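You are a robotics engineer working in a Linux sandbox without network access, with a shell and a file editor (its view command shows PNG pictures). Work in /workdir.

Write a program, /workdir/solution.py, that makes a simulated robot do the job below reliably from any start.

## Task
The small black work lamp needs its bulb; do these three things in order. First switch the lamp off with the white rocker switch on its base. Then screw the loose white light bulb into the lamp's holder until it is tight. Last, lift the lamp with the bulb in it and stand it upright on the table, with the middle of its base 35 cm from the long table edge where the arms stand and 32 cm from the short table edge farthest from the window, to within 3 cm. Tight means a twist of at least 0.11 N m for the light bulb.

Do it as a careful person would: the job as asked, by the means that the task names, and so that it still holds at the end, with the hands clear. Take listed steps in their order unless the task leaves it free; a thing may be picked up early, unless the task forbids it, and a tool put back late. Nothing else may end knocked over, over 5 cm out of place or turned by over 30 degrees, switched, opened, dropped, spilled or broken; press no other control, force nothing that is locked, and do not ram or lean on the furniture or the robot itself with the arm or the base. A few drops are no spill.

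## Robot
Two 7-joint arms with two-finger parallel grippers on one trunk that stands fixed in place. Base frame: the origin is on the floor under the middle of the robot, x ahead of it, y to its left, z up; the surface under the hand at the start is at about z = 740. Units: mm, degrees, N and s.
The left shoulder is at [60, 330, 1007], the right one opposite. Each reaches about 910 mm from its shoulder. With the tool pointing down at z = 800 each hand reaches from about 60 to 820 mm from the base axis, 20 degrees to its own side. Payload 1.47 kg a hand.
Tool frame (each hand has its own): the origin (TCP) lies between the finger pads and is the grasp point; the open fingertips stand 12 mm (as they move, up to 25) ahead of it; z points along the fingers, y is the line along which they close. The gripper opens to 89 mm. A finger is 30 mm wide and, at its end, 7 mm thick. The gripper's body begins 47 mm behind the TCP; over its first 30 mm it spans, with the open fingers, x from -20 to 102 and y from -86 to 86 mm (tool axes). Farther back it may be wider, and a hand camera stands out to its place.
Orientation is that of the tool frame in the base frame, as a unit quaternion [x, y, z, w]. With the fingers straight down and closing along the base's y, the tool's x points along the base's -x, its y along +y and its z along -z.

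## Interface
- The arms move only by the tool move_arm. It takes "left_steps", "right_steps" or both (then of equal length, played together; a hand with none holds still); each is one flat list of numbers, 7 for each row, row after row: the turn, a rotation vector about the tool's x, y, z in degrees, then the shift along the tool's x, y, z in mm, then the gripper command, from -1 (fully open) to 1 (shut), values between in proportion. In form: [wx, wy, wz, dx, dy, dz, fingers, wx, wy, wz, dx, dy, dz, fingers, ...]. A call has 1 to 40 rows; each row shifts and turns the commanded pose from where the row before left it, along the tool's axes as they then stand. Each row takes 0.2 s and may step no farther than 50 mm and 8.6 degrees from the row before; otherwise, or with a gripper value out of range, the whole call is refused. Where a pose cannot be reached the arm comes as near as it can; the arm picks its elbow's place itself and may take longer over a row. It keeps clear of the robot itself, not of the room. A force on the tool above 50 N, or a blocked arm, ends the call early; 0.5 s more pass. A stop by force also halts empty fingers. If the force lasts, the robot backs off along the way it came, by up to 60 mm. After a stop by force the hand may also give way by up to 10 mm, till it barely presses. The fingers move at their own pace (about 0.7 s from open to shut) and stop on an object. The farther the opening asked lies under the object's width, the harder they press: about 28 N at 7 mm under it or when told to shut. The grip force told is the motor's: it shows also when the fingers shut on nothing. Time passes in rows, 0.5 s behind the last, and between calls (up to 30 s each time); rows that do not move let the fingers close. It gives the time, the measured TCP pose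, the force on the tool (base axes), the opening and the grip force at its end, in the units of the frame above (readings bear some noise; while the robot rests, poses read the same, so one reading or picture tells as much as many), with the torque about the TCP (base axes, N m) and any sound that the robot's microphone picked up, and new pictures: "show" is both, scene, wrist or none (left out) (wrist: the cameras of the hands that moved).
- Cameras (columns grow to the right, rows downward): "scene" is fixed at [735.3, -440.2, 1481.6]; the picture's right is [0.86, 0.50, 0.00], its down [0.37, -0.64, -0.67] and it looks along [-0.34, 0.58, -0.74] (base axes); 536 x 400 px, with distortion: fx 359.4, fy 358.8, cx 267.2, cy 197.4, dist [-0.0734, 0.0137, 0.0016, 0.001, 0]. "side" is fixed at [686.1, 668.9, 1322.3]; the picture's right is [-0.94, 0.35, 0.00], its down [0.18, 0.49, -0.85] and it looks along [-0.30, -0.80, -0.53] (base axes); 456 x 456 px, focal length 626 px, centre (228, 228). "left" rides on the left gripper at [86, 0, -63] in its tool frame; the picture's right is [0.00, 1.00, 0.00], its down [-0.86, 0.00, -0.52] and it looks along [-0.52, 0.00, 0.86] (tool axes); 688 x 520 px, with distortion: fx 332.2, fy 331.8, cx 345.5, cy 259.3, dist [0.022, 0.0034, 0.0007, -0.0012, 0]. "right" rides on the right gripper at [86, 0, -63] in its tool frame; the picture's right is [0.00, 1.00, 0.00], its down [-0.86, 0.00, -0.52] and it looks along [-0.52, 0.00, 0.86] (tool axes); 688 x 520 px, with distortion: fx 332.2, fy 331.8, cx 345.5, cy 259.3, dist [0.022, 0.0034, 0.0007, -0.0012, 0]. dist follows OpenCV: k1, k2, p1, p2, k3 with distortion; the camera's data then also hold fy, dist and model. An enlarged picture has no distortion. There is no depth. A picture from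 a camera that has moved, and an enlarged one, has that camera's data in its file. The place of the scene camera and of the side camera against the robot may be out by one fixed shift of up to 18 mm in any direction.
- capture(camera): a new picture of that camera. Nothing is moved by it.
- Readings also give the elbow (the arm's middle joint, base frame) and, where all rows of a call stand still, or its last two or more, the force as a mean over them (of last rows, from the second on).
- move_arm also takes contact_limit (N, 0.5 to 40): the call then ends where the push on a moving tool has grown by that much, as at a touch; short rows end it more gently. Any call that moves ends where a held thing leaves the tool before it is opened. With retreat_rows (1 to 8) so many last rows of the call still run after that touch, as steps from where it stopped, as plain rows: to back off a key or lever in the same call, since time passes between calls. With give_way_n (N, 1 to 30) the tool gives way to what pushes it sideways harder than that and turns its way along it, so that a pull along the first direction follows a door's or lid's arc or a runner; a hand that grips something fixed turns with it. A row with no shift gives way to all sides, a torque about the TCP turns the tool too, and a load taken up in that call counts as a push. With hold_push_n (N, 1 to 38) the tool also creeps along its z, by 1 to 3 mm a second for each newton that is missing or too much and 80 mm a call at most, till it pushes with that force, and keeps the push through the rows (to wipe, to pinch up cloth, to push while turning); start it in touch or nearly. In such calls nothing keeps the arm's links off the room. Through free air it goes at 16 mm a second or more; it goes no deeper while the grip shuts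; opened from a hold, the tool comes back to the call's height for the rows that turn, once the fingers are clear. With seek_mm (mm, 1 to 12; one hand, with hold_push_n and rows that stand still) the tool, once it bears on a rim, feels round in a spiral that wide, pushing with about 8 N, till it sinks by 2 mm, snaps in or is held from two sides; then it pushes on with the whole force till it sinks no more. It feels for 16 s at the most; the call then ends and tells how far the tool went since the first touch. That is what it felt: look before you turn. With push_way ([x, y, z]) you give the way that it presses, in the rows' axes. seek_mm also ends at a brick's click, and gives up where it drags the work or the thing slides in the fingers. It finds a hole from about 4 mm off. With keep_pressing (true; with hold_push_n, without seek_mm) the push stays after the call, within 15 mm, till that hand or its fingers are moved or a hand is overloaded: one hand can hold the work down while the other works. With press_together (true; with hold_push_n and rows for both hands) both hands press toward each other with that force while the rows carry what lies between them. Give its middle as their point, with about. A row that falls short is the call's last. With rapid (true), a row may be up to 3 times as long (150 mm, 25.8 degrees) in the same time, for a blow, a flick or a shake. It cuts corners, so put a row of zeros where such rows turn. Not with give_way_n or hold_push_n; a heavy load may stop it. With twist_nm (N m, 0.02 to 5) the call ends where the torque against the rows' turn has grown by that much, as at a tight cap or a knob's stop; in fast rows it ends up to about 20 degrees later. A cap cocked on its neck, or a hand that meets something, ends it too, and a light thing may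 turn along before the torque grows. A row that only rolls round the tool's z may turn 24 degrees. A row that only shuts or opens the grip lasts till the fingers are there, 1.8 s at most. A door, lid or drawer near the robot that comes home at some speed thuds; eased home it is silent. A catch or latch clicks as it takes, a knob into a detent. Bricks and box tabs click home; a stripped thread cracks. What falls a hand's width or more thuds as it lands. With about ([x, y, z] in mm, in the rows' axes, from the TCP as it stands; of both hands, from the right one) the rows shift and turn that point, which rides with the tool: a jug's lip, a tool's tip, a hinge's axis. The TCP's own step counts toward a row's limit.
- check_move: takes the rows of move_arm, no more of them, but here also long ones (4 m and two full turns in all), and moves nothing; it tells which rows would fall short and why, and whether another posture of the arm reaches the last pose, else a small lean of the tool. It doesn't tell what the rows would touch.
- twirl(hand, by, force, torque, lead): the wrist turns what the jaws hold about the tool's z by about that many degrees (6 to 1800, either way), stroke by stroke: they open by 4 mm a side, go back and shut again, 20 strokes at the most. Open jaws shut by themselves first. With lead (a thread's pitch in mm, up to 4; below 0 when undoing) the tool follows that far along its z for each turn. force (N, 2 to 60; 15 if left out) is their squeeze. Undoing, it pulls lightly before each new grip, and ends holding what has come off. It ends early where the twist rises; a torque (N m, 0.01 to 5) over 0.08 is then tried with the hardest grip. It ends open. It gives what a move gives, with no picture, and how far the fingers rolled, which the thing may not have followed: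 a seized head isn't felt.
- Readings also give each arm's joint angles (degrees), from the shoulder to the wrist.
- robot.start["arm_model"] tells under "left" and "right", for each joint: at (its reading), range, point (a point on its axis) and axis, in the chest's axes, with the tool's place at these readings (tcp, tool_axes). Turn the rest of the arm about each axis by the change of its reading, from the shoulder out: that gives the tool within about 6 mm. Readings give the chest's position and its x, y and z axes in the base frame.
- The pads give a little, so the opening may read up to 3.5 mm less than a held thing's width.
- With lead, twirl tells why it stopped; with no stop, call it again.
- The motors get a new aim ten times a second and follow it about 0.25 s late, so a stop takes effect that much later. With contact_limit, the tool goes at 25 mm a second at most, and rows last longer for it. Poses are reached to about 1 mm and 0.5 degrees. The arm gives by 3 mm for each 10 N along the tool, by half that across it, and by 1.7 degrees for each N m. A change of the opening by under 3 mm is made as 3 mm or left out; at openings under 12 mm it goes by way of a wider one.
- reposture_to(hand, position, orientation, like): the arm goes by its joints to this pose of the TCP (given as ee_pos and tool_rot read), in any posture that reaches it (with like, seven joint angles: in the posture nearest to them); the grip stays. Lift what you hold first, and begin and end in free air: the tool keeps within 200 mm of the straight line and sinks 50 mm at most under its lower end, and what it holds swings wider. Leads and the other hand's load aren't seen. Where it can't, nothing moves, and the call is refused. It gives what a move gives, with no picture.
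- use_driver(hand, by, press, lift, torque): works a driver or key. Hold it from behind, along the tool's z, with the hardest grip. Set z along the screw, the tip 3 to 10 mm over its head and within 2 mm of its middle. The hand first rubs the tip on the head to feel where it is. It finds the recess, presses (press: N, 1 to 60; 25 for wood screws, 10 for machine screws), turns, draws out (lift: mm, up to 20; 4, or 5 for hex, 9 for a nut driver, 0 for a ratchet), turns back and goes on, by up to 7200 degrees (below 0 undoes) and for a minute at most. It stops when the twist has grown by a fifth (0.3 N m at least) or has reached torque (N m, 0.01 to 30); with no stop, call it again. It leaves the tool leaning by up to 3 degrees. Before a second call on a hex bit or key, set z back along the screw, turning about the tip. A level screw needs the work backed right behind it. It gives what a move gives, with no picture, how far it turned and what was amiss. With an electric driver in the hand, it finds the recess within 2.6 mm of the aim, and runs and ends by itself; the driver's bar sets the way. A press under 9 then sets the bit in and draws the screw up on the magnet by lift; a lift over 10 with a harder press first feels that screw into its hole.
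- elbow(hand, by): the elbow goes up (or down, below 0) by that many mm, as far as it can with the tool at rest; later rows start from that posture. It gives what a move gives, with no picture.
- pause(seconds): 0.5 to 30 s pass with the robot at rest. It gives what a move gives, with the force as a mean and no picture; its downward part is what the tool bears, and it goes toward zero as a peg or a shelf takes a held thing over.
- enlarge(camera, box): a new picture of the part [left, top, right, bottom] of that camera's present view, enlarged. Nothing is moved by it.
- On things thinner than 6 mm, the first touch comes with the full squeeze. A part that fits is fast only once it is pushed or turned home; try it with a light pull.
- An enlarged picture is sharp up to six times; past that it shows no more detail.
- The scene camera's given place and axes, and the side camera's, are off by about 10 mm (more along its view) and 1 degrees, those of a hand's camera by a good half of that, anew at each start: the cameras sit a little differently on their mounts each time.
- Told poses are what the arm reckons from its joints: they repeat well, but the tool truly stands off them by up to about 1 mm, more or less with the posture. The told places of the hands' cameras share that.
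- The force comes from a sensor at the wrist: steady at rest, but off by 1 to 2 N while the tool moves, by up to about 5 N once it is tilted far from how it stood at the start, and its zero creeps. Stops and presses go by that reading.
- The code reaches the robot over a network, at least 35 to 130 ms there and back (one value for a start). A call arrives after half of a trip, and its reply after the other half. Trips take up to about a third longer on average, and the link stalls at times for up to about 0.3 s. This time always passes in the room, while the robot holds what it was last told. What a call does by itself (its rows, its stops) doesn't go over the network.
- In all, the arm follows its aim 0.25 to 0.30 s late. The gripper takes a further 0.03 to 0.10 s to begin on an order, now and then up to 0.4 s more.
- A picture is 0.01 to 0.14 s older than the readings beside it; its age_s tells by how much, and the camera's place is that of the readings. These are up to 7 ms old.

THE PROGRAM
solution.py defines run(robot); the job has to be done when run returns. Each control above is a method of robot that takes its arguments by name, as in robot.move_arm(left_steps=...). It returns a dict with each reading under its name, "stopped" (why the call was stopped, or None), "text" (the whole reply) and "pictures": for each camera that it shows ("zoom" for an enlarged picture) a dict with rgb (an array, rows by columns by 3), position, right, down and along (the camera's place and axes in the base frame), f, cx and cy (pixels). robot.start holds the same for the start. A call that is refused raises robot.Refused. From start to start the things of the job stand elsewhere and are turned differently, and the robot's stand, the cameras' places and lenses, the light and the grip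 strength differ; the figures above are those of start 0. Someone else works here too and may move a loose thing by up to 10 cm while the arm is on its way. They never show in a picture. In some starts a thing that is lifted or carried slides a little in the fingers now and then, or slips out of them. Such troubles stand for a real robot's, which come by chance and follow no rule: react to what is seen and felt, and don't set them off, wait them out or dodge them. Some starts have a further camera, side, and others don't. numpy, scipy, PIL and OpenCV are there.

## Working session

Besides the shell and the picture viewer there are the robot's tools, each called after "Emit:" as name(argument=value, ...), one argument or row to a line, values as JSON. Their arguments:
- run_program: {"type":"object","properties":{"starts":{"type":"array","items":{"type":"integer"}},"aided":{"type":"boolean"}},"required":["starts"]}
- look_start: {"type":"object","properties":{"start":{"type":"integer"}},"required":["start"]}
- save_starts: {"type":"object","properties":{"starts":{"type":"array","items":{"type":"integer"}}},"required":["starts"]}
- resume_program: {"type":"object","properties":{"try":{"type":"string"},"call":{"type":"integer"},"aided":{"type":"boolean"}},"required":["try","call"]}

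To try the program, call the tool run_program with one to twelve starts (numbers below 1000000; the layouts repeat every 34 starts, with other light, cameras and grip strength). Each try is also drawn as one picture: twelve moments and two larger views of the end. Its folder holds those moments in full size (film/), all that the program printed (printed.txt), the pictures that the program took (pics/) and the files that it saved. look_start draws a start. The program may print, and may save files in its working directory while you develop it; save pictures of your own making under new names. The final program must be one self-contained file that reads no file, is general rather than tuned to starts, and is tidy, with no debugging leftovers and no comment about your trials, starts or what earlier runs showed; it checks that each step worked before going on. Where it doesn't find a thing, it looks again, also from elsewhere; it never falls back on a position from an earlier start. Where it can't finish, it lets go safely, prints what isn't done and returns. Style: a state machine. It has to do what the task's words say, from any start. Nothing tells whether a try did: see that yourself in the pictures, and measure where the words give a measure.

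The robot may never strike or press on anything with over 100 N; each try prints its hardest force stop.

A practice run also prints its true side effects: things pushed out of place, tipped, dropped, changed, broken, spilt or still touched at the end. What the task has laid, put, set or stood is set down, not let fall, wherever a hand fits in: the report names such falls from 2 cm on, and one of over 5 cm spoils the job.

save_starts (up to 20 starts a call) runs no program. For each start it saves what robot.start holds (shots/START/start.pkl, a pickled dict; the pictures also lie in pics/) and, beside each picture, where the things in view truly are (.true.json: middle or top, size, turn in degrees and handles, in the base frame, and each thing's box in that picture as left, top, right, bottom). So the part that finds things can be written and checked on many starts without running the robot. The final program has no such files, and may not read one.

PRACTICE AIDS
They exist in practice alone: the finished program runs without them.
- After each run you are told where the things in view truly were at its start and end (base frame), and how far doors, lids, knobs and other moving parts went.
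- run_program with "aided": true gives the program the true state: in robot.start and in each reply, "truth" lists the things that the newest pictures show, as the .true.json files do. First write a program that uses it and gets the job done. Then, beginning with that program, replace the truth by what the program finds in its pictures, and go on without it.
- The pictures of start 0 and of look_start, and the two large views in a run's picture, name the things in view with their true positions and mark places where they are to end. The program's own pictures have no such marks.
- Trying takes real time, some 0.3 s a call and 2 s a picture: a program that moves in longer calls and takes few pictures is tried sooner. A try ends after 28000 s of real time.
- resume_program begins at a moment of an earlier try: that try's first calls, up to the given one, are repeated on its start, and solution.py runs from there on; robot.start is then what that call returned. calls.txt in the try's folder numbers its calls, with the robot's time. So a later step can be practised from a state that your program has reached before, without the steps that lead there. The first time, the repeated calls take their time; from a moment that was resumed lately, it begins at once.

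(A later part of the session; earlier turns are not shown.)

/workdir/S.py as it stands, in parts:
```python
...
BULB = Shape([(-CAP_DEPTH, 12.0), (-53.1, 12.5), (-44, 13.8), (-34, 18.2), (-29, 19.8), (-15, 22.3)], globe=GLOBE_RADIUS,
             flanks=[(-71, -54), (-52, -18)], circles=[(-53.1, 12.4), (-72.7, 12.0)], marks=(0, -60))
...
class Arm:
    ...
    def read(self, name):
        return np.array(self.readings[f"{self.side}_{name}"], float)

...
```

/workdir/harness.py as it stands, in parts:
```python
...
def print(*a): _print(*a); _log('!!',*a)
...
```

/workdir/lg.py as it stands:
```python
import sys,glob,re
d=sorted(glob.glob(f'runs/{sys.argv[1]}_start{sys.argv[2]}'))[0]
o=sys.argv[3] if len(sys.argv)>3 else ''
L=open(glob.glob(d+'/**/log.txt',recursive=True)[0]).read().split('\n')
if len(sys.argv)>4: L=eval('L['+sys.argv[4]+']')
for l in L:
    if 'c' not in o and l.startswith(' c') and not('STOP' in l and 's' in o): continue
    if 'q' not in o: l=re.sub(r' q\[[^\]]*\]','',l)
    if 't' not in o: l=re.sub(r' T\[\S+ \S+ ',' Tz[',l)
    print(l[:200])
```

Emit:
run_program(
  starts=[3533,3519,944381,325490],
  aided=true,
)

```text
start 3533: the program ran to its end; ended at 890 s after 477 calls; force stops 0; side effects: none; picture: runs/035_start3533/film.png
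truly, at the start (base frame, mm): lamp switch middle [722.0, 113.0, 758.0], turned to 10.0 degrees (shut -10.0, open 10.0); work lamp middle [698.0, 108.0, 790.0], turned 99.0 degrees; table corner top [630.0, -70.0, 740.0], turned -90.0 degrees; light bulb middle [600.0, -50.0, 792.0], turned -90.0 degrees; memory stick middle [627.0, -201.0, 744.0], turned 8.0 degrees; memory stick middle [627.0, -140.0, 744.0], turned -10.0 degrees; memory stick middle [635.0, -171.0, 744.0], turned -1.0 degrees; lamp plug middle [630.0, 234.0, 806.0], turned 0.0 degrees; tester switch middle [662.0, -355.0, 771.0], turned to -10.0 degrees (shut -10.0, open 10.0); speed dial middle [664.0, -404.0, 777.0], turned to 0.0 degrees (shut 0.0, open 270.0); reset button middle [822.0, -87.0, 1074.0], slid to -0.0 (shut 0.0, open 2.0); fan speed button middle [817.0, -64.0, 1073.0], slid to -0.0 (shut 0.0, open 2.0); fan tester middle [675.0, -402.0, 758.0], turned -90.0 degrees; power button middle [821.0, -33.0, 1073.0], slid to -0.0 (shut 0.0, open 2.0)
truly, at the end (base frame, mm): lamp switch middle [614.0, -16.0, 758.0], turned to -10.0 degrees (shut -10.0, open 10.0); work lamp middle [632.0, -34.0, 790.0], turned -140.0 degrees; table corner top [630.0, -70.0, 740.0], turned -90.0 degrees; front spare board slot left latch middle [583.0, -610.0, 796.0], turned to 35.0 degrees (shut 0.0, open 35.0); rear spare board slot left latch middle [597.0, -615.0, 797.0], turned to 0.0 degrees (shut 0.0, open 35.0); speed dial middle [664.0, -404.0, 777.0], turned to 0.0 degrees (shut 0.0, open 270.0); processor middle [600.0, -515.0, 746.0], turned -82.0 degrees; chip tray middle [600.0, -515.0, 743.0], turned -82.0 degrees; tester switch middle [662.0, -355.0, 771.0], turned to -10.0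 degrees (shut -10.0, open 10.0); lamp plug middle [630.0, 234.0, 806.0], turned 0.0 degrees; block battery middle [675.0, -452.0, 753.0], turned -90.0 degrees; fan tester middle [675.0, -402.0, 758.0], turned -90.0 degrees; memory module middle [597.0, -685.0, 804.0], turned -90.0 degrees; coin cell clip middle [663.0, -631.0, 793.0], turned to 0.0 degrees (shut 0.0, open 35.0); coin cell middle [675.0, -631.0, 790.0], turned -90.0 degrees; socket plate middle [650.0, -685.0, 792.0], turned to -0.0 degrees (shut 0.0, open 110.0)
truly, parts that move: lamp switch turns from -10 (shut) to 10 (open) degrees: 10 at the start, -10 to 10 on the way, -10 at the end; tester switch turns from -10 (shut) to 10 (open) degrees: -10 at the start, -10 to -10 on the way, -10 at the end; speed dial turns from 0 (shut) to 270 (open) degrees: 0 at the start, 0 to 0 on the way, 0 at the end; reset button slides from 0 (shut) to 2 (open) mm: -0 at the start, -0 to -0 on the way, -0 at the end; fan speed button slides from 0 (shut) to 2 (open) mm: -0 at the start, -0 to -0 on the way, -0 at the end; power button slides from 0 (shut) to 2 (open) mm: -0 at the start, -0 to -0 on the way, -0 at the end; bit case lid turns from 0 (shut) to 150 (open) degrees: -0 at the start, -0 to -0 on the way, -0 at the end; socket plate turns from 0 (shut) to 110 (open) degrees: -0 at the start, -0 to -0 on the way, -0 at the end
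insert_bulb: injected: no way
insert_bulb: injected: no way
insert_bulb: injected: no way
insert_bulb: the left hand did not get there (out of reach)
recover: the left hand did not get there (out of reach)
The job is done.

start 3519: the program ran to its end; ended at 540 s after 290 calls; force stops 0; side effects: none; picture: runs/035_start3519/film.png
truly, at the start (base frame, mm): lamp switch middle [515.0, 112.0, 758.0], turned to 10.0 degrees (shut -10.0, open 10.0); work lamp middle [523.0, 89.0, 790.0], turned -166.0 degrees; table corner top [580.0, -70.0, 740.0], turned -90.0 degrees; lamp plug middle [580.0, 234.0, 806.0], turned 0.0 degrees; lamp cord middle [535.0, 194.0, 746.0]; light bulb middle [550.0, -50.0, 792.0], turned -90.0 degrees; fan speed button middle [767.0, -64.0, 1073.0], slid to -0.0 (shut 0.0, open 2.0); reset button middle [772.0, -87.0, 1074.0], slid to -0.0 (shut 0.0, open 2.0); power button middle [771.0, -33.0, 1073.0], slid to -0.0 (shut 0.0, open 2.0); memory stick middle [577.0, -140.0, 744.0], turned -10.0 degrees; bit case lid middle [699.0, 236.0, 759.0], turned to -0.0 degrees (shut 0.0, open 150.0); memory stick middle [585.0, -171.0, 744.0], turned -1.0 degrees; memory stick middle [577.0, -201.0, 744.0], turned 8.0 degrees; bit case middle [698.0, 236.0, 748.0], turned -50.0 degrees
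truly, at the end (base frame, mm): lamp switch middle [564.0, -17.0, 758.0], turned to -10.0 degrees (shut -10.0, open 10.0); work lamp middle [582.0, -34.0, 790.0], turned -138.0 degrees; table corner top [580.0, -70.0, 740.0], turned -90.0 degrees; speed dial middle [614.0, -404.0, 777.0], turned to 0.0 degrees (shut 0.0, open 270.0); front spare board slot left latch middle [533.0, -610.0, 796.0], turned to 35.0 degrees (shut 0.0, open 35.0); rear spare board slot left latch middle [547.0, -615.0, 797.0], turned to 0.0 degrees (shut 0.0, open 35.0); processor middle [550.0, -515.0, 746.0], turned -82.0 degrees; tester switch middle [612.0, -355.0, 771.0], turned to -10.0 degrees (shut -10.0, open 10.0); chip tray middle [550.0, -515.0, 743.0], turned -82.0 degrees; block battery middle [625.0, -452.0, 753.0], turned -90.0 degrees; fan tester middle [625.0, -402.0, 758.0], turned -90.0 degrees; lamp plug middle [580.0, 234.0, 806.0], turned 0.0 degrees; coin cell clip middle [613.0, -631.0, 793.0], turned to 0.0 degrees (shut 0.0, open 35.0); memory module middle [547.0, -685.0, 804.0], turned -90.0 degrees; coin cell middle [625.0, -631.0, 790.0], turned -90.0 degrees; socket plate middle [600.0, -685.0, 792.0], turned to -0.0 degrees (shut 0.0, open 110.0)
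truly, parts that move: lamp switch turns from -10 (shut) to 10 (open) degrees: 10 at the start, -10 to 10 on the way, -10 at the end; fan speed button slides from 0 (shut) to 2 (open) mm: -0 at the start, -0 to -0 on the way, -0 at the end; reset button slides from 0 (shut) to 2 (open) mm: -0 at the start, -0 to -0 on the way, -0 at the end; power button slides from 0 (shut) to 2 (open) mm: -0 at the start, -0 to -0 on the way, -0 at the end; bit case lid turns from 0 (shut) to 150 (open) degrees: -0 at the start, -0 to -0 on the way, -0 at the end; tester switch turns from -10 (shut) to 10 (open) degrees: -10 at the start, -10 to -10 on the way, -10 at the end; speed dial turns from 0 (shut) to 270 (open) degrees: 0 at the start, 0 to 0 on the way, 0 at the end; front radiator rotor turns from 0 (shut) to 360 (open) degrees: -0 at the start, -0 to -0 on the way, -0 at the end
insert_bulb: injected: no way
insert_bulb: injected: no way
insert_bulb: injected: no way
The job is done.

start 944381: the program ran to its end; ended at 458 s after 273 calls; force stops 0; side effects: none; picture: runs/035_start944381/film.png
truly, at the start (base frame, mm): lamp switch middle [722.0, 113.0, 758.0], turned to 10.0 degrees (shut -10.0, open 10.0); work lamp middle [698.0, 108.0, 790.0], turned 99.0 degrees; table corner top [630.0, -70.0, 740.0], turned -90.0 degrees; light bulb middle [600.0, -50.0, 792.0], turned -90.0 degrees; memory stick middle [627.0, -140.0, 744.0], turned -10.0 degrees; memory stick middle [627.0, -201.0, 744.0], turned 8.0 degrees; lamp plug middle [630.0, 234.0, 806.0], turned 0.0 degrees; memory stick middle [635.0, -171.0, 744.0], turned -1.0 degrees; tester switch middle [662.0, -355.0, 771.0], turned to -10.0 degrees (shut -10.0, open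 10.0); reset button middle [822.0, -87.0, 1074.0], slid to -0.0 (shut 0.0, open 2.0); fan speed button middle [817.0, -64.0, 1073.0], slid to -0.0 (shut 0.0, open 2.0); speed dial middle [664.0, -404.0, 777.0], turned to 0.0 degrees (shut 0.0, open 270.0); power button middle [821.0, -33.0, 1073.0], slid to -0.0 (shut 0.0, open 2.0); fan tester middle [675.0, -402.0, 758.0], turned -90.0 degrees; lamp cord middle [683.0, 141.0, 751.0]
truly, at the end (base frame, mm): lamp switch middle [634.0, 0.0, 758.0], turned to -10.0 degrees (shut -10.0, open 10.0); work lamp middle [633.0, -25.0, 790.0], turned 175.0 degrees; table corner top [630.0, -70.0, 740.0], turned -90.0 degrees; front spare board slot left latch middle [583.0, -610.0, 796.0], turned to 35.0 degrees (shut 0.0, open 35.0); rear spare board slot left latch middle [597.0, -615.0, 797.0], turned to 0.0 degrees (shut 0.0, open 35.0); speed dial middle [664.0, -404.0, 777.0], turned to 0.0 degrees (shut 0.0, open 270.0); processor middle [600.0, -515.0, 746.0], turned -82.0 degrees; chip tray middle [600.0, -515.0, 743.0], turned -82.0 degrees; tester switch middle [662.0, -355.0, 771.0], turned to -10.0 degrees (shut -10.0, open 10.0); lamp plug middle [630.0, 234.0, 806.0], turned 0.0 degrees; block battery middle [675.0, -452.0, 753.0], turned -90.0 degrees; fan tester middle [675.0, -402.0, 758.0], turned -90.0 degrees; memory module middle [597.0, -685.0, 804.0], turned -90.0 degrees; coin cell clip middle [663.0, -631.0, 793.0], turned to 0.0 degrees (shut 0.0, open 35.0); coin cell middle [675.0, -631.0, 790.0], turned -90.0 degrees; socket plate middle [650.0, -685.0, 792.0], turned to -0.0 degrees (shut 0.0, open 110.0)
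truly, parts that move: lamp switch turns from -10 (shut) to 10 (open) degrees: 10 at the start, -10 to 10 on the way, -10 at the end; tester switch turns from -10 (shut) to 10 (open) degrees: -10 at the start, -10 to -10 on the way, -10 at the end; reset button slides from 0 (shut) to 2 (open) mm: -0 at the start, -0 to -0 on the way, -0 at the end; fan speed button slides from 0 (shut) to 2 (open) mm: -0 at the start, -0 to -0 on the way, -0 at the end; speed dial turns from 0 (shut) to 270 (open) degrees: 0 at the start, 0 to 0 on the way, 0 at the end; power button slides from 0 (shut) to 2 (open) mm: -0 at the start, -0 to -0 on the way, -0 at the end; bit case lid turns from 0 (shut) to 150 (open) degrees: -0 at the start, -0 to -0 on the way, -0 at the end; front computer slot left latch turns from 0 (shut) to 35 (open) degrees: 0 at the start, 0 to 0 on the way, 0 at the end
The job is done.

start 325490: the program ran to its end; ended at 369 s after 210 calls; force stops 0; side effects: none; picture: runs/035_start325490/film.png
truly, at the start (base frame, mm): lamp switch middle [617.0, 77.0, 758.0], turned to 10.0 degrees (shut -10.0, open 10.0); work lamp middle [598.0, 92.0, 790.0], turned 47.0 degrees; table corner top [630.0, -120.0, 740.0], turned -90.0 degrees; light bulb middle [600.0, -100.0, 792.0], turned -90.0 degrees; memory stick middle [627.0, -190.0, 744.0], turned -10.0 degrees; memory stick middle [635.0, -221.0, 744.0], turned -1.0 degrees; memory stick middle [627.0, -251.0, 744.0], turned 8.0 degrees; lamp cord middle [580.0, 90.0, 775.0]; fan speed button middle [817.0, -114.0, 1073.0], slid to -0.0 (shut 0.0, open 2.0); reset button middle [822.0, -137.0, 1074.0], slid to -0.0 (shut 0.0, open 2.0); power button middle [821.0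, -83.0, 1073.0], slid to -0.0 (shut 0.0, open 2.0); lamp plug middle [630.0, 184.0, 806.0], turned 0.0 degrees; tester switch middle [662.0, -405.0, 771.0], turned to -10.0 degrees (shut -10.0, open 10.0); speed dial middle [664.0, -454.0, 777.0], turned to 0.0 degrees (shut 0.0, open 270.0)
truly, at the end (base frame, mm): lamp switch middle [606.0, -87.0, 758.0], turned to -10.0 degrees (shut -10.0, open 10.0); work lamp middle [630.0, -84.0, 790.0], turned -88.0 degrees; table corner top [630.0, -120.0, 740.0], turned -90.0 degrees; speed dial middle [664.0, -454.0, 777.0], turned to 0.0 degrees (shut 0.0, open 270.0); tester switch middle [662.0, -405.0, 771.0], turned to -10.0 degrees (shut -10.0, open 10.0); processor middle [600.0, -565.0, 746.0], turned -82.0 degrees; front spare board slot left latch middle [583.0, -660.0, 796.0], turned to 35.0 degrees (shut 0.0, open 35.0); chip tray middle [600.0, -565.0, 743.0], turned -82.0 degrees; rear spare board slot left latch middle [597.0, -665.0, 797.0], turned to 0.0 degrees (shut 0.0, open 35.0); fan tester middle [675.0, -452.0, 758.0], turned -90.0 degrees; block battery middle [675.0, -502.0, 753.0], turned -90.0 degrees; lamp plug middle [630.0, 184.0, 806.0], turned 0.0 degrees; memory stick middle [627.0, -251.0, 744.0], turned 8.0 degrees; memory module middle [597.0, -735.0, 804.0], turned -90.0 degrees; coin cell middle [675.0, -681.0, 790.0], turned -90.0 degrees; memory stick middle [635.0, -221.0, 744.0], turned -1.0 degrees
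truly, parts that move: lamp switch turns from -10 (shut) to 10 (open) degrees: 10 at the start, -10 to 10 on the way, -10 at the end; fan speed button slides from 0 (shut) to 2 (open) mm: -0 at the start, -0 to -0 on the way, -0 at the end; reset button slides from 0 (shut) to 2 (open) mm: -0 at the start, -0 to -0 on the way, -0 at the end; power button slides from 0 (shut) to 2 (open) mm: -0 at the start, -0 to -0 on the way, -0 at the end; tester switch turns from -10 (shut) to 10 (open) degrees: -10 at the start, -10 to -10 on the way, -10 at the end; speed dial turns from 0 (shut) to 270 (open) degrees: 0 at the start, 0 to 0 on the way, 0 at the end; bit case lid turns from 0 (shut) to 150 (open) degrees: -0 at the start, -0 to -0 on the way, -0 at the end; front radiator screw turns from 720 (shut) to 0 (open) degrees: 720 at the start, 720 to 720 on the way, 720 at the end
The job is done.
```

```bash
cd /workdir; python dg.py 035; python lg.py 035 3533 csq | awk '/== put_bulb_back/{f=1} /== grip_bulb/{if(f) exit} f' | grep -v "fit \|obs \|place " | cut -c1-170 | awk 'NR<16 || /insert_bulb|pick_bulb/{g=1} /== survey|== study/{g=0} g' | head -70
```

```text
035 3519(L17) str6/714 rel715.0 H153.5 walk2/-4.0 tilt1 unw 52 52 52 52 car4 rock -1.13 0.34 0.49 0.46 0.96 0.26 0.23 like .88 .37 .97 .75 low finB0.23 carL0.71 F10
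      !! INJECT a
      !! insert_bulb: injected: no way
      !! INJECT b
      !! insert_bulb: injected: no way
      !! INJECT c
      !! insert_bulb: injected: no way
035 3533(L31) str13/729 rel719.0 H153.7 walk6/-11.0 tilt0 unw 150 151 151 149 152 car8 rock -0.72 0.39 0.32 0.33 0.59 0.32 0.47 0.34 0.25 like .91 .22 .95 .78 low finB0.22 insB0.29 F10
      !! INJECT a
      !! insert_bulb: injected: no way
      !! INJECT b
      !! insert_bulb: injected: no way
      !! INJECT c
      !! insert_bulb: injected: no way
      !! insert_bulb: the left hand did not get there (out of reach)
      !! no way out left
      !! recover: the left hand did not get there (out of reach)
035 325490(L8) str7/722 rel717.0 H153.8 walk4/-8.0 tilt1 unw -160 car7 rock -1.52 0.34 0.31 0.27 like .90 .27 .96 .81 low finB0.16 carL0.68 F11
      !! awkward left [18 41 17 71 -23 87 -33]
035 944381(L31) str12/718 rel715.0 H154.1 walk4/-5.0 tilt1 unw 149 car5 rock -0.88 0.38 0.35 0.37 like .94 .22 .96 .81 low finB0.19 insB0.45 F9
      !! awkward left [42 52 -31 59 4 74 -90]
      !! no way out left
== put_bulb_back cpu60 mem385
 c116 move_ l n13 t250 [545.3 151.2 936.5] F[0.3 -0.2 0.2] Tz[0.000] w53.2 q[31 12 -3 109 -23 63 -78] 
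  TRUTH light bulb [546.0, 151.0, 912.0] yaw -89.0 tilt 1
 c117 move_ l n40 conta=12.00 t259 [591.0 -22.9 867.2] F[0.5 0.2 0.0] Tz[0.000] w53.2 q[39 36 1 86 -24 58 -94] 
  TRUTH light bulb [591.0, -24.0, 843.0] yaw -118.0 tilt 2
 c118 move_ l n6 conta=12.00 t261 [598.7 -49.3 857.8] F[0.7 0.2 -0.1] Tz[0.000] w52.9 q[39 40 2 80 -25 58 -97] 
  TRUTH light bulb [599.0, -52.0, 834.0] yaw -122.0 tilt 5
  option left lean20 side217 cam208 None gaps [154 115 44] cpu61
 c119 move_ l n23 conta=4.00 t267 [599.2 -49.4 814.2] F[0.2 0.9 2.8] Tz[-0.020] w52.1 q[39 44 2 82 -27 53 -95] 
  TRUTH light bulb [601.0, -54.0, 792.0] yaw -123.0 tilt 9
 c120 move_ l n1 t268 [599.3 -49.5 812.9] F[-0.1 -0.1 0.4] Tz[-0.010] w71.7 q[39 44 2 82 -27 53 -95] 
  TRUTH light bulb [597.0, -48.0, 791.0] yaw -124.0 tilt 16
 c121 move_ l n17 conta=12.00 t272 [577.3 -66.2 888.5] F[0.3 0.4 0.5] Tz[-0.030] w71.7 q[41 37 4 80 -26 61 -96] 
  TRUTH light bulb [591.0, -93.0, 762.0] yaw 107.0 tilt 79
== recover cpu61 mem385
 c122 move_ l n9 t276 [394.2 74.9 1050.3] F[0.0 0.1 0.4] Tz[-0.020] w71.7 q[39 -14 8 121 -19 72 -99] 
 c123 move_ l n13 t279 [466.1 439.4 1049.9] F[0.0 0.2 0.1] Tz[-0.010] w71.7 q[17 -15 -19 120 -26 75 -93] 
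== pick_bulb cpu83 mem402
 c163 move_ r n7 t368 [422.1 -117.5 1049.9] F[0.2 0.0 0.1] Tz[-0.020] w88.8 q[34 -13 1 118 -9 74 -98] 
 c164 move_ r n13 t372 [465.1 -438.4 1049.5] F[0.2 -0.1 0.7] Tz[-0.010] w88.8 q[12 -14 -20 118 -14 74 -93] 
 c165 move_ l n11 t374 [499.6 45.9 890.8] F[0.4 0.2 0.2] Tz[-0.030] w71.7 q[65 6 -28 132 -55 27 65] 
 c166 move_ l n32 conta=12.00 t382 [510.0 -93.9 831.1] F[0.2 0.2 0.1] Tz[-0.030] w71.7 q[78 32 -32 112 -62 24 98] 
  option left lean46 side183 cam343 None gaps [143 9 6] cpu84
 c168 move_ l n17 conta=12.00 t386 [567.1 -95.4 774.7] F[-0.1 0.0 0.1] Tz[-0.010] w71.7 q[70 46 -31 102 -61 17 98] 
 c169 move_ l n1 t387 [568.4 -93.3 773.4] F[0.4 -0.1 0.5] Tz[0.000] w71.7 q[70 46 -31 102 -61 17 98] 
 c170 move_ l n1 t388 [566.6 -93.6 774.4] F[0.2 0.4 0.3] Tz[-0.060] w71.7 q[70 46 -31 102 -61 17 98] 
 c171 move_ l n1 t390 [566.5 -94.3 774.7] F[0.3 0.0 0.3] Tz[-0.030] w52.9 q[71 46 -31 102 -61 18 98] 
  TRUTH light bulb [593.0, -91.0, 761.0] yaw 107.0 tilt 79
 c172 move_ l n9 t392 [569.9 -92.4 945.1] F[-0.2 0.3 -0.2] Tz[-0.060] w52.9 q[67 24 -24 104 -50 32 75] 
  TRUTH light bulb [587.0, -83.0, 909.0] yaw 146.0 tilt 42
== insert_bulb cpu84 mem402
 c174 move_ l n12 t396 [699.2 119.3 959.7] F[0.4 -0.4 0.0] Tz[0.000] w52.9 q[38 34 -23 77 3 60 97] 
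  TRUTH light bulb [700.0, 109.0, 920.0] yaw -122.0 tilt 1
  option left lean15 side203 cam80 [90] gaps [78 49 150] cpu85
 c176 move_ l n5 conta=12.00 t399 [697.6 119.6 939.7] F[0.2 0.1 0.0] Tz[-0.010] w52.9 q[38 35 -23 80 3 56 98] 
  TRUTH light bulb [699.0, 109.0, 900.0] yaw -121.0 tilt 1
 c178 move_ l n7 conta=12.00 t401 [698.0 115.7 941.6] F[0.5 -0.5 -0.5] Tz[0.010] w52.9 q[30 66 -24 22 3 100 109] 
  TRUTH light bulb [693.0, 113.0, 901.0] yaw -109.0 tilt 15
!! insert_bulb: the left hand did not get there (out of reach)
== recover cpu86 mem402
 c179 move_ l n1 t402 [698.2 115.7 941.6] F[0.2 -0.4 -0.1] Tz[-0.010] w52.9 q[30 65 -24 22 3 100 109] 
!! no way out left
 c180 move_ l n40 conta=12.00 t404 [696.3 117.1 955.0] F[-0.1 0.3 0.0] Tz[-0.030] w52.9 q[30 63 -21 23 0 100 110] 
  TRUTH light bulb [692.0, 114.0, 915.0] yaw -109.0 tilt 15
 c181 move_ l n23 conta=12.00 t409 [592.1 150.8 978.3] F[-0.1 0.1 -0.4] Tz[-0.030] w52.9 q[46 25 -25 85 -8 78 114] 
  TRUTH light bulb [588.0, 148.0, 938.0] yaw -108.0 tilt 15
!! recover: the left hand did not get there (out of reach)
== recover cpu86 mem402
 c182 move_ l n1 t410 [592.3 150.8 978.1] F[0.0 -0.1 -0.2] Tz[-0.020] w52.9 q[46 25 -25 85 -8 78 114] 
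 c183 move_ l n5 t411 [457.5 197.1 1048.8] F[-0.3 -0.2 -0.6] Tz[-0.040] w52.9 q[53 -7 -23 110 -20 85 124] 
  TRUTH light bulb [453.0, 195.0, 1009.0] yaw -109.0 tilt 15
 c184 move_ l n9 t414 [466.3 438.0 1048.6] F[0.4 -0.1 -0.4] Tz[0.000] w52.4 q[34 -7 -36 110 -21 86 125] 
  TRUTH light bulb [463.0, 433.0, 1009.0] yaw -78.0 tilt 16
== insert_bulb cpu101 mem402
 c206 move_ r n11 t468 [413.5 -103.8 1048.6] F[0.0 0.2 -0.1] Tz[-0.010] w88.8 q[30 -26 4 135 -2 52 115] 
 c207 move_ r n13 t471 [464.5 -438.7 1049.4] F[0.5 0.0 0.3] Tz[-0.030] w88.8 q[4 -27 -15 135 -14 53 124] 
 c208 move_ l n17 t475 [693.1 118.0 959.7] F[0.1 0.0 -0.1] Tz[-0.010] w52.1 q[39 40 -25 68 1 70 128] 
  TRUTH light bulb [699.0, 109.0, 920.0] yaw -98.0 tilt 6
  option left lean16 side231 cam109 [120] gaps [74 47 148] cpu103
 c210 move_ l n5 conta=12.00 t478 [691.5 121.7 938.5] F[0.2 0.1 -0.3] Tz[-0.020] w52.1 q[39 35 -25 80 4 58 127] 
  TRUTH light bulb [699.0, 109.0, 901.0] yaw -98.0 tilt 0
 c212 move_ l n17 conta=6.00 t483 [689.8 120.4 912.7] F[-0.9 0.2 0.8] Tz[-0.020] w52.1 q[40 36 -24 83 4 54 128] STOP stopped in row 17 (left hand): the force on the tool 
  TRUTH light bulb [697.0, 108.0, 875.0] yaw -98.0 tilt 0
 c213 move_ l n1 t484 [689.8 120.4 912.8] F[0.3 -0.3 0.1] Tz[-0.010] w71.7 q[40 36 -24 83 4 54 128] 
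  height 160.4
== reach_bulb cpu106 mem406
 c215 move_ l n9 t490 [459.0 197.5 1050.1] F[0.2 -0.3 0.5] Tz[-0.010] w71.7 q[49 -20 -21 125 -21 67 145] 
 c216 repos l n0 t495 [457.5 193.6 1050.5] F[0.2 -0.4 0.6] Tz[-0.010] w71.7 q[68 -12 -35 115 -27 82 -70] 
 c217 move_ l n7 t498 [700.2 109.5 962.2] F[0.1 -0.4 0.3] Tz[-0.030] w71.7 q[40 52 -31 48 4 84 -91] 
 c218 move_ l n13 conta=12.00 t502 [700.2 110.7 899.5] F[0.0 -0.8 0.7] Tz[0.000] w71.7 q[41 52 -30 59 3 74 -89] Traceback (most recent call last):
  File "/workdir/lg.py", line 10, in <module>
    print(l[:200])
    ~~~~~^^^^^^^^^
BrokenPipeError: [Errno 32] Broken pipe
```

```bash
cd /workdir && python lg.py 035 3533 cs 2>/dev/null | awk '/c172 /{f=1} /c179 /{if(f) exit} f' | cut -c1-170; python lg.py 035 3533 cs 2>/dev/null | awk '/c206 /{f=1} /c213 /{if(f) exit} f' | cut -c1-170; cat vf.py; sed -n 1,254p src/d_fit.py
```

```text
 c172 move_ l n9 t392 [569.9 -92.4 945.1] F[-0.2 0.3 -0.2] Tz[-0.060] w52.9 
  TRUTH light bulb [587.0, -83.0, 909.0] yaw 146.0 tilt 42
== insert_bulb cpu84 mem402
  fit BULB [573.9 -89.8 932.0] ax[-56.7 1.0] sup0.29/110 pic 60
  fit BULB [572.2 -88.3 926.6] ax[-35.5 -15.9] sup0.88/108 pic 60
 c174 move_ l n12 t396 [699.2 119.3 959.7] F[0.4 -0.4 0.0] Tz[0.000] w52.9 
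  TRUTH light bulb [700.0, 109.0, 920.0] yaw -122.0 tilt 1
  option left lean15 side203 cam80 [90] gaps [78 49 150] cpu85
  fit BULB [701.0 109.5 945.3] ax[-0.2 0.0] sup0.96/109 pic 61
  fit BULB [701.0 109.5 945.3] ax[-0.2 0.0] sup0.96/109 pic 61
 c176 move_ l n5 conta=12.00 t399 [697.6 119.6 939.7] F[0.2 0.1 0.0] Tz[-0.010] w52.9 
  TRUTH light bulb [699.0, 109.0, 900.0] yaw -121.0 tilt 1
  fit BULB [699.3 108.9 924.9] ax[-0.1 -0.1] sup0.89/107 pic 62
  fit BULB [699.3 108.6 924.8] ax[-12.1 21.1] sup0.98/55 pic 62
  fit LAMP [698.7 110.2 740.9] ax[-0.0 -1.0] sup0.62/199 pic 62
 c178 move_ l n7 conta=12.00 t401 [698.0 115.7 941.6] F[0.5 -0.5 -0.5] Tz[0.010] w52.9 
  TRUTH light bulb [693.0, 113.0, 901.0] yaw -109.0 tilt 15
!! insert_bulb: the left hand did not get there (out of reach)
== recover cpu86 mem402
 c206 move_ r n11 t468 [413.5 -103.8 1048.6] F[0.0 0.2 -0.1] Tz[-0.010] w88.8 
 c207 move_ r n13 t471 [464.5 -438.7 1049.4] F[0.5 0.0 0.3] Tz[-0.030] w88.8 
 c208 move_ l n17 t475 [693.1 118.0 959.7] F[0.1 0.0 -0.1] Tz[-0.010] w52.1 
  TRUTH light bulb [699.0, 109.0, 920.0] yaw -98.0 tilt 6
  option left lean16 side231 cam109 [120] gaps [74 47 148] cpu103
  fit BULB [700.9 107.0 945.6] ax[3.1 -5.5] sup0.94/110 pic 74
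  fit BULB [700.9 107.0 945.5] ax[3.1 -5.5] sup0.94/110 pic 74
 c210 move_ l n5 conta=12.00 t478 [691.5 121.7 938.5] F[0.2 0.1 -0.3] Tz[-0.020] w52.1 
  TRUTH light bulb [699.0, 109.0, 901.0] yaw -98.0 tilt 0
  fit BULB [700.4 109.4 926.0] ax[0.4 -0.1] sup0.95/113 pic 75
  fit BULB [700.4 109.3 925.9] ax[0.4 -0.2] sup0.96/111 pic 75
  fit LAMP [698.9 109.5 740.5] ax[-0.0 -0.5] sup0.76/177 pic 75
 c212 move_ l n17 conta=6.00 t483 [689.8 120.4 912.7] F[-0.9 0.2 0.8] Tz[-0.020] w52.1 STOP stopped in row 17 (left hand): the force on the tool changed by as much as was
  TRUTH light bulb [697.0, 108.0, 875.0] yaw -98.0 tilt 0
# vf.py RUN START idx[,idx..] [cols] [width] -> v/a.png
import sys,glob,pickle,cv2,numpy as np
def load(run,start):
    d=sorted(glob.glob(f'runs/{run}_start{start}'))[0]
    P=pickle.load(open(glob.glob(d+'/**/pics.pkl',recursive=True)[0],'rb'))
    for p in P: p['rgb']=cv2.imdecode(p['png'],1)[...,::-1].copy()
    return P
def draw(p,fits=True):
    im=p['rgb'][...,::-1].copy()
    if fits:
        for uv,ed in p.get('fits',[]):
            for u in uv: cv2.circle(im,tuple(np.round(u).astype(int)),1,(0,0,255),-1)
            for u in ed: cv2.circle(im,tuple(np.round(u).astype(int)),1,(0,255,0),-1)
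    return im
def sheet(ims,cols,w,out='v/a.png'):
    ims=[cv2.resize(i,(w,int(w*i.shape[0]/i.shape[1])),interpolation=cv2.INTER_AREA) for i in ims]
    h=max(i.shape[0] for i in ims); ims=[np.pad(i,((0,h-i.shape[0]),(0,0),(0,0))) for i in ims]
    while len(ims)%cols: ims.append(np.zeros_like(ims[0]))
    cv2.imwrite(out,np.vstack([np.hstack(ims[k:k+cols]) for k in range(0,len(ims),cols)]))
if __name__=='__main__':
    P=load(sys.argv[1],sys.argv[2])
    idx=range(len(P)) if sys.argv[3]=='all' else [int(i) for i in sys.argv[3].split(',')]
    cols=int(sys.argv[4]) if len(sys.argv)>4 else 2; w=int(sys.argv[5]) if len(sys.argv)>5 else 600
    ims=[]
    for i in idx:
        im=draw(P[i],len(sys.argv)<7); cv2.putText(im,f"{i} {P[i]['state']} c{P[i]['call']}",(5,22),0,0.7,(0,255,255),2); ims.append(im)
    sheet(ims,cols,w)


def globe_rim(eye, radius):
    """Points and tangents of the outline that a globe round the origin has from `eye`."""
    sight, share = unit(eye), radius / np.linalg.norm(eye, axis=-1, keepdims=True)
    a, angles = unit(np.cross(sight, [0.6, 0.8, 0.0])), np.radians(np.arange(0, 360, 6.0))[:, None]
    out = np.cos(angles) * a + np.sin(angles) * np.cross(sight, a)
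    return radius * (share * sight + np.sqrt(1 - share ** 2) * out), np.cross(sight, out)


class Shape:
    """A solid of revolution: its outline (height, radius), its crisp circles, and a globe round the origin.

    `flanks` are the ranges of height over which its sides show as edges; `marks` are two heights on its axis.
    """

    def __init__(self, outline, circles, flanks, marks, globe=0.0):
        self.heights, self.radii = np.array(outline, float).T
        self.circles, self.flanks, self.globe = circles, flanks, globe
        self.marks = np.outer(marks, UP)
        height, radius = np.mgrid[-150:200, 0:150]
        self.field = ndimage.distance_transform_edt((radius > self.radius(height)) & (np.hypot(height, radius) >= globe))
        rings = [*outline, *((globe * np.sin(a), globe * np.cos(a)) for a in np.radians([0, 45, 85]) if globe)]
        self.hull = np.concatenate([r * heading(np.arange(0, 360, 30.0)) + h * UP for h, r in rings])

    def radius(self, height):
        return np.interp(height, self.heights, self.radii, left=-1, right=-1)

    def distance(self, points):
        cells = [points[..., 2] + 150, np.hypot(points[..., 0], points[..., 1])]
        return ndimage.map_coordinates(self.field, cells, order=1, mode="nearest")

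    def hides(self, points, eye):
        ray = points[..., None, :] + np.arange(0.5, 130.0, 2.0)[:, None] * unit(eye - points)[..., None, :]
        inside = np.hypot(ray[..., 0], ray[..., 1]) < self.radius(ray[..., 2]) - 0.7
        return (inside | (np.linalg.norm(ray, axis=-1) < self.globe - 0.7)).any(-1)

    def contour(self, eye):
        """Points and tangents of the edges that are seen from `eye`, all in the solid's own frame."""
        points, tangents = [], []
        for height, radius in self.circles:
            out = heading(np.linspace(0, 360, int(20 + radius), endpoint=False))
            points.append(radius * out + height * UP)
            tangents.append(np.cross(UP, out))
        for low, high in self.flanks:
            height = np.arange(low, high, 2.5)
            radius = self.radius(height)
            slope = self.radius(height + 0.5) - self.radius(height - 0.5)
            cosine = (radius + slope * (eye[2] - height)) / np.hypot(*eye[:2])
            seen = np.abs(cosine) < 1
            for sign in (-1, 1):
                out = heading(azimuth(eye) + sign * np.degrees(np.arccos(cosine[seen])))
                points.append(radius[seen, None] * out + height[seen, None] * UP)
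                tangents.append(unit(slope[seen, None] * out + UP))
        if self.globe:
            rim, along = globe_rim(eye, self.globe)
            free = (rim[:, 2] > self.heights[-1]) & ~self.hides(rim, 2 * rim - eye)
            points.append(rim[free])
            tangents.append(along[free])
        points, tangents = np.concatenate(points), np.concatenate(tangents)
        seen = ~self.hides(points, eye)
        return points[seen], tangents[seen]


RIM_HEIGHT, CAP_DEPTH, GLOBE_RADIUS = 101.0, 78.3, 26.9
INSERTED, SEATED, PITCH = 161.5, 154.3, 3.6
HOLDER_WIDTH, HOLDER_SLACK, HOLDER_GRIP_HEIGHT = 36.2, 2.5, 86.0
UPRIGHT, LYING_TILT = np.eye(3), 78.3
GLOBE_STEPS = np.arange(-24.0, 24.1, 0.7)
LAMP = Shape([(0, 38.5), (13, 38.5), (16, 5), (53.4, 5), (53.5, 18.3), (RIM_HEIGHT, 18.3)], flanks=[(56, 99)],
             circles=[(RIM_HEIGHT, 18.35), (RIM_HEIGHT, 13.5), (53.5, 18.3), (1, 38.5), (12.7, 38.5)], marks=(10, RIM_HEIGHT))
BULB = Shape([(-CAP_DEPTH, 12.0), (-53.1, 12.5), (-44, 13.8), (-34, 18.2), (-29, 19.8), (-15, 22.3)], globe=GLOBE_RADIUS,
             flanks=[(-71, -54), (-52, -18)], circles=[(-53.1, 12.4), (-72.7, 12.0)], marks=(0, -60))


class Thing:
    """A shape at rest in one place, and what the cameras saw of it there."""

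    def __init__(self, shape, pose):
        self.shape, self.pose, self.sightings = shape, pose, []

    @property
    def hull(self):
        return self.pose.place(self.shape.hull)

    def distance(self, points):
        return self.shape.distance(self.pose.local(points))

    def hides(self, points, eye):
        return self.shape.hides(self.pose.local(points), self.pose.local(eye))


class Edges:
    """The edges in a picture, at the scale that things have near `point`."""

    def __init__(self, view, point):
        self.view = view
        self.scale = view.f / np.linalg.norm(point - view.eye)
        blurred = cv2.GaussianBlur(np.dstack([view.light, 1.5 * view.blueness]), (0, 0), max(0.25 * self.scale, 0.5))
        self.slopes = [cv2.Sobel(blurred, cv2.CV_32F, *order) * self.scale / 8 for order in ((1, 0), (0, 1))]

    def strength(self, uv, normals):
        across = sum(self.view.pixels(self.slopes[k], uv) * normals[..., k, None] for k in (0, 1))
        return np.linalg.norm(across, axis=-1)

    def merit(self, uv, normals):
        """How well each contour lies on edges that stand out from the texture beside them."""
        on, left, right = (np.tanh(self.strength(uv + d * self.scale * normals, normals) / 0.15) for d in (0, -2.5, 2.5))
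        return np.sum(on - (left + right) / 2, axis=-1) / max(uv.shape[-2], 50)

    def globe(self, middle, spread):
        """The likeliest centre of the globe on a grid round the pose `middle`; `spread` holds the steps along its axes."""
        view, merits = self.view, []
        centres = middle.place(np.array(list(itertools.product(*spread))))
        for part in np.array_split(centres[:, None], len(spread[0])):
            uv = view.project(part + globe_rim(view.eye - part, GLOBE_RADIUS)[0])
            merits.append(self.merit(uv, unit(uv - view.project(part))))
        return centres[np.concatenate(merits).argmax()]

    def bulb_merit(self, pose):
        points, tangents = BULB.contour(pose.local(self.view.eye))
        return self.merit(*self.view.outline(pose.place(points), tangents @ pose.axes.T))


def loose_bulb_guesses(view, seen):
    """The likeliest poses of a standing and of a lying bulb whose globe shows about in the direction of `seen`."""
    lying = [about_z(side) @ turn([0.0, np.radians(LYING_TILT), 0.0]) for side in range(0, 360, 3)]
    for height, attitudes in ((CAP_DEPTH, [UPRIGHT]), (GLOBE_RADIUS, lying)):
        middle = seen + (view.eye - seen) * (TABLE_Z + height - seen[2]) / (view.eye[2] - seen[2])
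        edges = Edges(view, middle)
        globe = edges.globe(Pose(middle, UPRIGHT), [GLOBE_STEPS, GLOBE_STEPS, (-3, 0, 3)])
        yield max((Pose(globe, axes) for axes in attitudes), key=edges.bulb_merit)


def held_bulb_guess(view, tool, axes):
    """The likeliest pose of a bulb that may have slid in the fingers: first of its globe, then of its neck."""
    edges = Edges(view, tool.origin)
    globe = edges.globe(tool, [GLOBE_STEPS, (-1.2, 0, 1.2), GLOBE_STEPS])
    sight, found = unit(view.eye - globe), []
    rolls = np.array([turn(a * sight) for a in np.radians(np.arange(-35, 35.1))])
    for pitch in np.radians(np.arange(-36, 36.1, 1.5)):
        pitched = turn(pitch * unit(np.cross(sight, axes[:, 2]))) @ axes
        points, tangents = BULB.contour((view.eye - globe) @ pitched)
        merit = edges.merit(*view.outline(globe + points @ (rolls @ pitched).swapaxes(1, 2), tangents @ (rolls @ pitched).swapaxes(1, 2)))
        found.append((merit.max(), rolls[merit.argmax()] @ pitched))
    return Pose(globe, max(found, key=lambda entry: entry[0])[1])


class Fit:
    """A shape laid onto the edges of one picture.

    It is sought within `search` mm of the guessed poses and may tilt by about `tilt` degrees; the things in
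    `screens` may hide parts of it. `support` is the share of its contour on which an edge was found.
    """

    def __init__(self, view, shape, guesses, search, tilt=1.0, screens=()):
        self.view, self.shape, self.screens = view, shape, screens
        edges = Edges(view, guesses[0].origin)
        self.scale = edges.scale
        self.pose = guess = max((self.slide(edges, guess, search) for guess in guesses), key=lambda found: found[0])[1]
        for reach in (3.0, 2.0, 1.2, 1.0):
            self.snap(edges, reach)
            self.settle(guess, tilt)
        self.support = np.sum(np.abs(self.misses(self.pose)) < 0.5) / max(self.count, 50)

    @property
    def pose(self):
        """Kept relative to the camera, so that it follows when the camera's calibration gets better."""
        eye, axes = self.view.camera()
        return Pose(eye + self.relative.origin @ axes, axes.T @ self.relative.axes)

    @pose.setter
    def pose(self, pose):
        eye, axes = self.view.camera()
        self.relative = Pose(axes @ (pose.origin - eye), axes @ pose.axes)

    def trace(self, pose):
        """The contour's points in sight, their pixels and its normals there."""
        points, tangents = self.shape.contour(pose.local(self.view.eye))
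        uv, normals = self.view.outline(pose.place(points), tangents @ pose.axes.T)
        seen = np.all((uv > 3) & (uv < self.view.size - 4), axis=1)
        for thing in (self.view.hand, *self.screens):
            seen &= ~thing.hides(pose.place(points), self.view.eye)
        return points[seen], uv[seen], normals[seen]

    def slide(self, edges, guess, search):
        steps = np.arange(-search, search + 0.1, 0.6)
        shifts = np.stack(np.meshgrid(steps, steps), -1).reshape(-1, 1, 2)
        eye, axes = self.view.camera()
        best = -1.0, guess
        for farther in np.arange(-(search // 4), search // 4 + 1) * 4.0:
            pose = guess.shifted(farther * unit(guess.origin - eye))
            points, uv, normals = self.trace(pose)
            depth = (pose.place(points) - eye) @ axes[2]
            score = np.concatenate([edges.merit(uv + self.view.f * row / depth[:, None], normals)
                                    for row in np.array_split(shifts, 8)])
            if score.max() > best[0]:
                best = score.max(), pose.shifted(shifts[score.argmax(), 0] @ axes[:2])
        return best

    def snap(self, edges, reach):
        points, uv, normals = self.trace(self.pose)
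        offsets = np.arange(-reach, reach + 0.01, 0.1)
        line = uv[:, None] + self.scale * offsets[:, None] * normals[:, None]
        strength = edges.strength(line, normals[:, None])
        peak = np.argmax(strength * np.exp(-(offsets / reach) ** 2), axis=1)
        rows = np.arange(len(uv))
        for _ in range(4):
            around = np.clip(peak[:, None] + [-1, 0, 1], 0, len(offsets) - 1)
            peak = around[rows, strength[rows[:, None], around].argmax(1)]
        good = (strength[rows, peak] > 0.05) & (peak > 0) & (peak < len(offsets) - 1)
        self.count = len(uv)
        self.points, self.normals, self.found = points[good], normals[good], line[rows, peak][good]

    def misses(self, pose):
        """How far, in mm, the edges found lie from the shape at that pose."""
        return np.sum((self.view.project(pose.place(self.points)) - self.found) * self.normals, axis=1) / self.scale

    def settle(self, guess, tilt):
        start = self.pose

        def moved(x):
            return Pose(start.origin + x[:3], turn(np.radians(x[3:])) @ start.axes)

        def residuals(x):
            pose = moved(x)
            drift = np.degrees(turn_vector(pose.axes @ guess.axes.T))
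            return np.r_[soften(self.misses(pose) / 0.3), (pose.origin - guess.origin) / 5, drift / tilt]

        self.pose = moved(least_squares(residuals, np.zeros(6), max_nfev=15).x)


def calibrate(mounts, things):
    """Finds the cameras' mounting errors and the things' places that agree best with all sightings."""
    usual = np.array([4, 4, 10, 0.008, 0.008, 0.008])
    split = 6 * len(mounts)

    def residuals(x):
        trial = {id(mount): error * usual for mount, error in zip(mounts, x[:split].reshape(-1, 6))}
        out = [x[:split]]
        for thing, shift in zip(things, x[split:].reshape(-1, 2)):
            marks = thing.pose.place(thing.shape.marks) + np.r_[shift, 0]
            for fit in thing.sightings:
                eye, axes = fit.view.camera(trial[id(fit.view.mount)])
                misses = (marks - eye) @ axes.T - fit.relative.place(thing.shape.marks)
                out.append(np.ravel(misses / [0.5, 0.5, 1.0]))
        return np.concatenate(out)

    guess = np.r_[np.ravel(np.divide(mounts, usual)), np.zeros(2 * len(things))]
    x = least_squares(residuals, guess, loss="soft_l1", f_scale=2.0, max_nfev=60).x
    for mount, error in zip(mounts, x[:split].reshape(-1, 6)):
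        mount[:] = error * usual
    for thing, shift in zip(things, x[split:].reshape(-1, 2)):
        thing.pose = thing.pose.shifted(np.r_[shift, 0])
```

```bash
cd /workdir && cat > bf.py <<'E'
import sys,glob,re,numpy as np
n=0
for d in sorted(glob.glob('runs/0[23]?_start*')):
    try: L=open(d+'/log.txt').read().split('\n')
    except FileNotFoundError: continue
    st=None; tr=''
    for k,l in enumerate(L[:-1]):
        if l.startswith('=='): st=l.split()[1]
        if 'TRUTH light' in l: tr=l[18:]
        a,b=(re.match(r'  fit BULB \[([^\]]*)\] ax\[([^\]]*)\] sup([\d.]+)/(\d+) pic (\d+)',x) for x in L[k:k+2])
        if a and b and a[5]==b[5]:
            n+=1
            s=[float(m[3]) for m in(a,b)]; c=[max(int(m[4]),50) for m in(a,b)]
            if np.argmax(s)!=np.argmax(np.multiply(s,c)) and np.abs(np.array(a[2].split(),float)-np.array(b[2].split(),float)).max()>1.5: print(d[5:],st,a[0][10:],'|',b[0][10:],tr)
print(n)
E
python bf.py
```

```text
025_start1023 find_bulb  [561.7 -82.2 765.3] ax[-23.1 -51.6] sup0.39/120 pic 35 |  [560.6 -83.0 766.5] ax[-19.7 -52.3] sup0.40/116 pic 35  [576.0, -66.0, 762.0] yaw -140.0 tilt 79
025_start1023 find_bulb  [560.6 -83.0 766.5] ax[-19.7 -52.3] sup0.40/116 pic 35 |  [564.1 -80.8 761.7] ax[-7.5 -55.1] sup0.39/121 pic 35  [576.0, -66.0, 762.0] yaw -140.0 tilt 79
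025_start2009 find_bulb  [610.2 -338.5 766.5] ax[2.9 -55.4] sup0.39/122 pic 36 |  [609.6 -338.9 767.4] ax[9.6 -55.9] sup0.39/123 pic 36  [598.0, -316.0, 762.0] yaw -36.0 tilt 79
025_start2009 find_bulb  [611.2 -337.2 766.4] ax[-12.3 -53.1] sup0.38/117 pic 132 |  [611.0 -337.4 766.8] ax[-5.7 -55.5] sup0.38/120 pic 132  [598.0, -316.0, 762.0] yaw -36.0 tilt 79
025_start2009 find_bulb  [611.4 -337.3 765.7] ax[-7.9 -54.7] sup0.38/120 pic 164 |  [611.2 -337.5 766.1] ax[-0.3 -56.4] sup0.38/123 pic 164  [598.0, -316.0, 762.0] yaw -36.0 tilt 79
025_start2009 find_bulb  [610.7 -337.7 765.7] ax[-5.0 -54.7] sup0.37/122 pic 180 |  [610.5 -337.9 766.0] ax[-0.5 -56.4] sup0.37/123 pic 180  [598.0, -316.0, 762.0] yaw -36.0 tilt 79
025_start9003 find_bulb  [458.9 -5.8 766.0] ax[-46.9 -29.7] sup0.32/112 pic 35 |  [457.6 -7.9 769.0] ax[-45.1 -33.0] sup0.32/113 pic 35  [472.0, -26.0, 762.0] yaw -125.0 tilt 79
025_start9003 find_bulb  [458.6 -6.1 766.5] ax[-34.6 -43.7] sup0.27/115 pic 35 |  [458.6 -5.8 766.1] ax[-29.7 -47.5] sup0.27/116 pic 35  [472.0, -26.0, 762.0] yaw -125.0 tilt 79
025_start9003 find_bulb  [458.9 -6.0 765.8] ax[-17.8 -53.2] sup0.25/120 pic 35 |  [459.1 -5.9 765.6] ax[-11.0 -54.7] sup0.25/122 pic 35  [472.0, -26.0, 762.0] yaw -125.0 tilt 79
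025_start9003 find_bulb  [458.8 -6.1 766.1] ax[-17.6 -52.7] sup0.27/116 pic 83 |  [458.4 -6.2 766.5] ax[-13.2 -53.9] sup0.27/121 pic 83  [472.0, -26.0, 762.0] yaw -125.0 tilt 79
025_start9003 find_bulb  [458.7 -5.6 765.7] ax[-18.6 -52.3] sup0.27/116 pic 131 |  [458.5 -6.2 766.1] ax[-11.4 -55.0] sup0.27/120 pic 131  [472.0, -26.0, 762.0] yaw -125.0 tilt 79
025_start9003 find_bulb  [459.0 -5.7 765.4] ax[-16.4 -52.7] sup0.25/116 pic 147 |  [458.6 -6.1 766.0] ax[-14.0 -54.2] sup0.25/121 pic 147  [472.0, -26.0, 762.0] yaw -125.0 tilt 79
025_start9003 find_bulb  [459.1 -5.4 765.2] ax[-27.6 -49.1] sup0.27/116 pic 163 |  [458.9 -5.9 765.7] ax[-20.7 -51.4] sup0.27/117 pic 163  [472.0, -26.0, 762.0] yaw -125.0 tilt 79
025_start9003 find_bulb  [458.9 -5.9 765.7] ax[-20.7 -51.4] sup0.27/117 pic 163 |  [459.4 -5.3 764.7] ax[-17.0 -53.3] sup0.27/120 pic 163  [472.0, -26.0, 762.0] yaw -125.0 tilt 79
025_start9003 find_bulb  [456.9 -8.0 769.4] ax[-44.5 -31.1] sup0.28/120 pic 179 |  [458.7 -5.7 766.3] ax[-41.5 -36.8] sup0.31/107 pic 179  [472.0, -26.0, 762.0] yaw -125.0 tilt 79
025_start9003 find_bulb  [459.3 -5.5 765.3] ax[-11.6 -54.9] sup0.25/120 pic 179 |  [459.7 -5.1 764.7] ax[-6.2 -55.4] sup0.25/122 pic 179  [472.0, -26.0, 762.0] yaw -125.0 tilt 79
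035_start3533 insert_bulb  [699.3 108.9 924.9] ax[-0.1 -0.1] sup0.89/107 pic 62 |  [699.3 108.6 924.8] ax[-12.1 21.1] sup0.98/55 pic 62  [699.0, 109.0, 900.0] yaw -121.0 tilt 1
712
```

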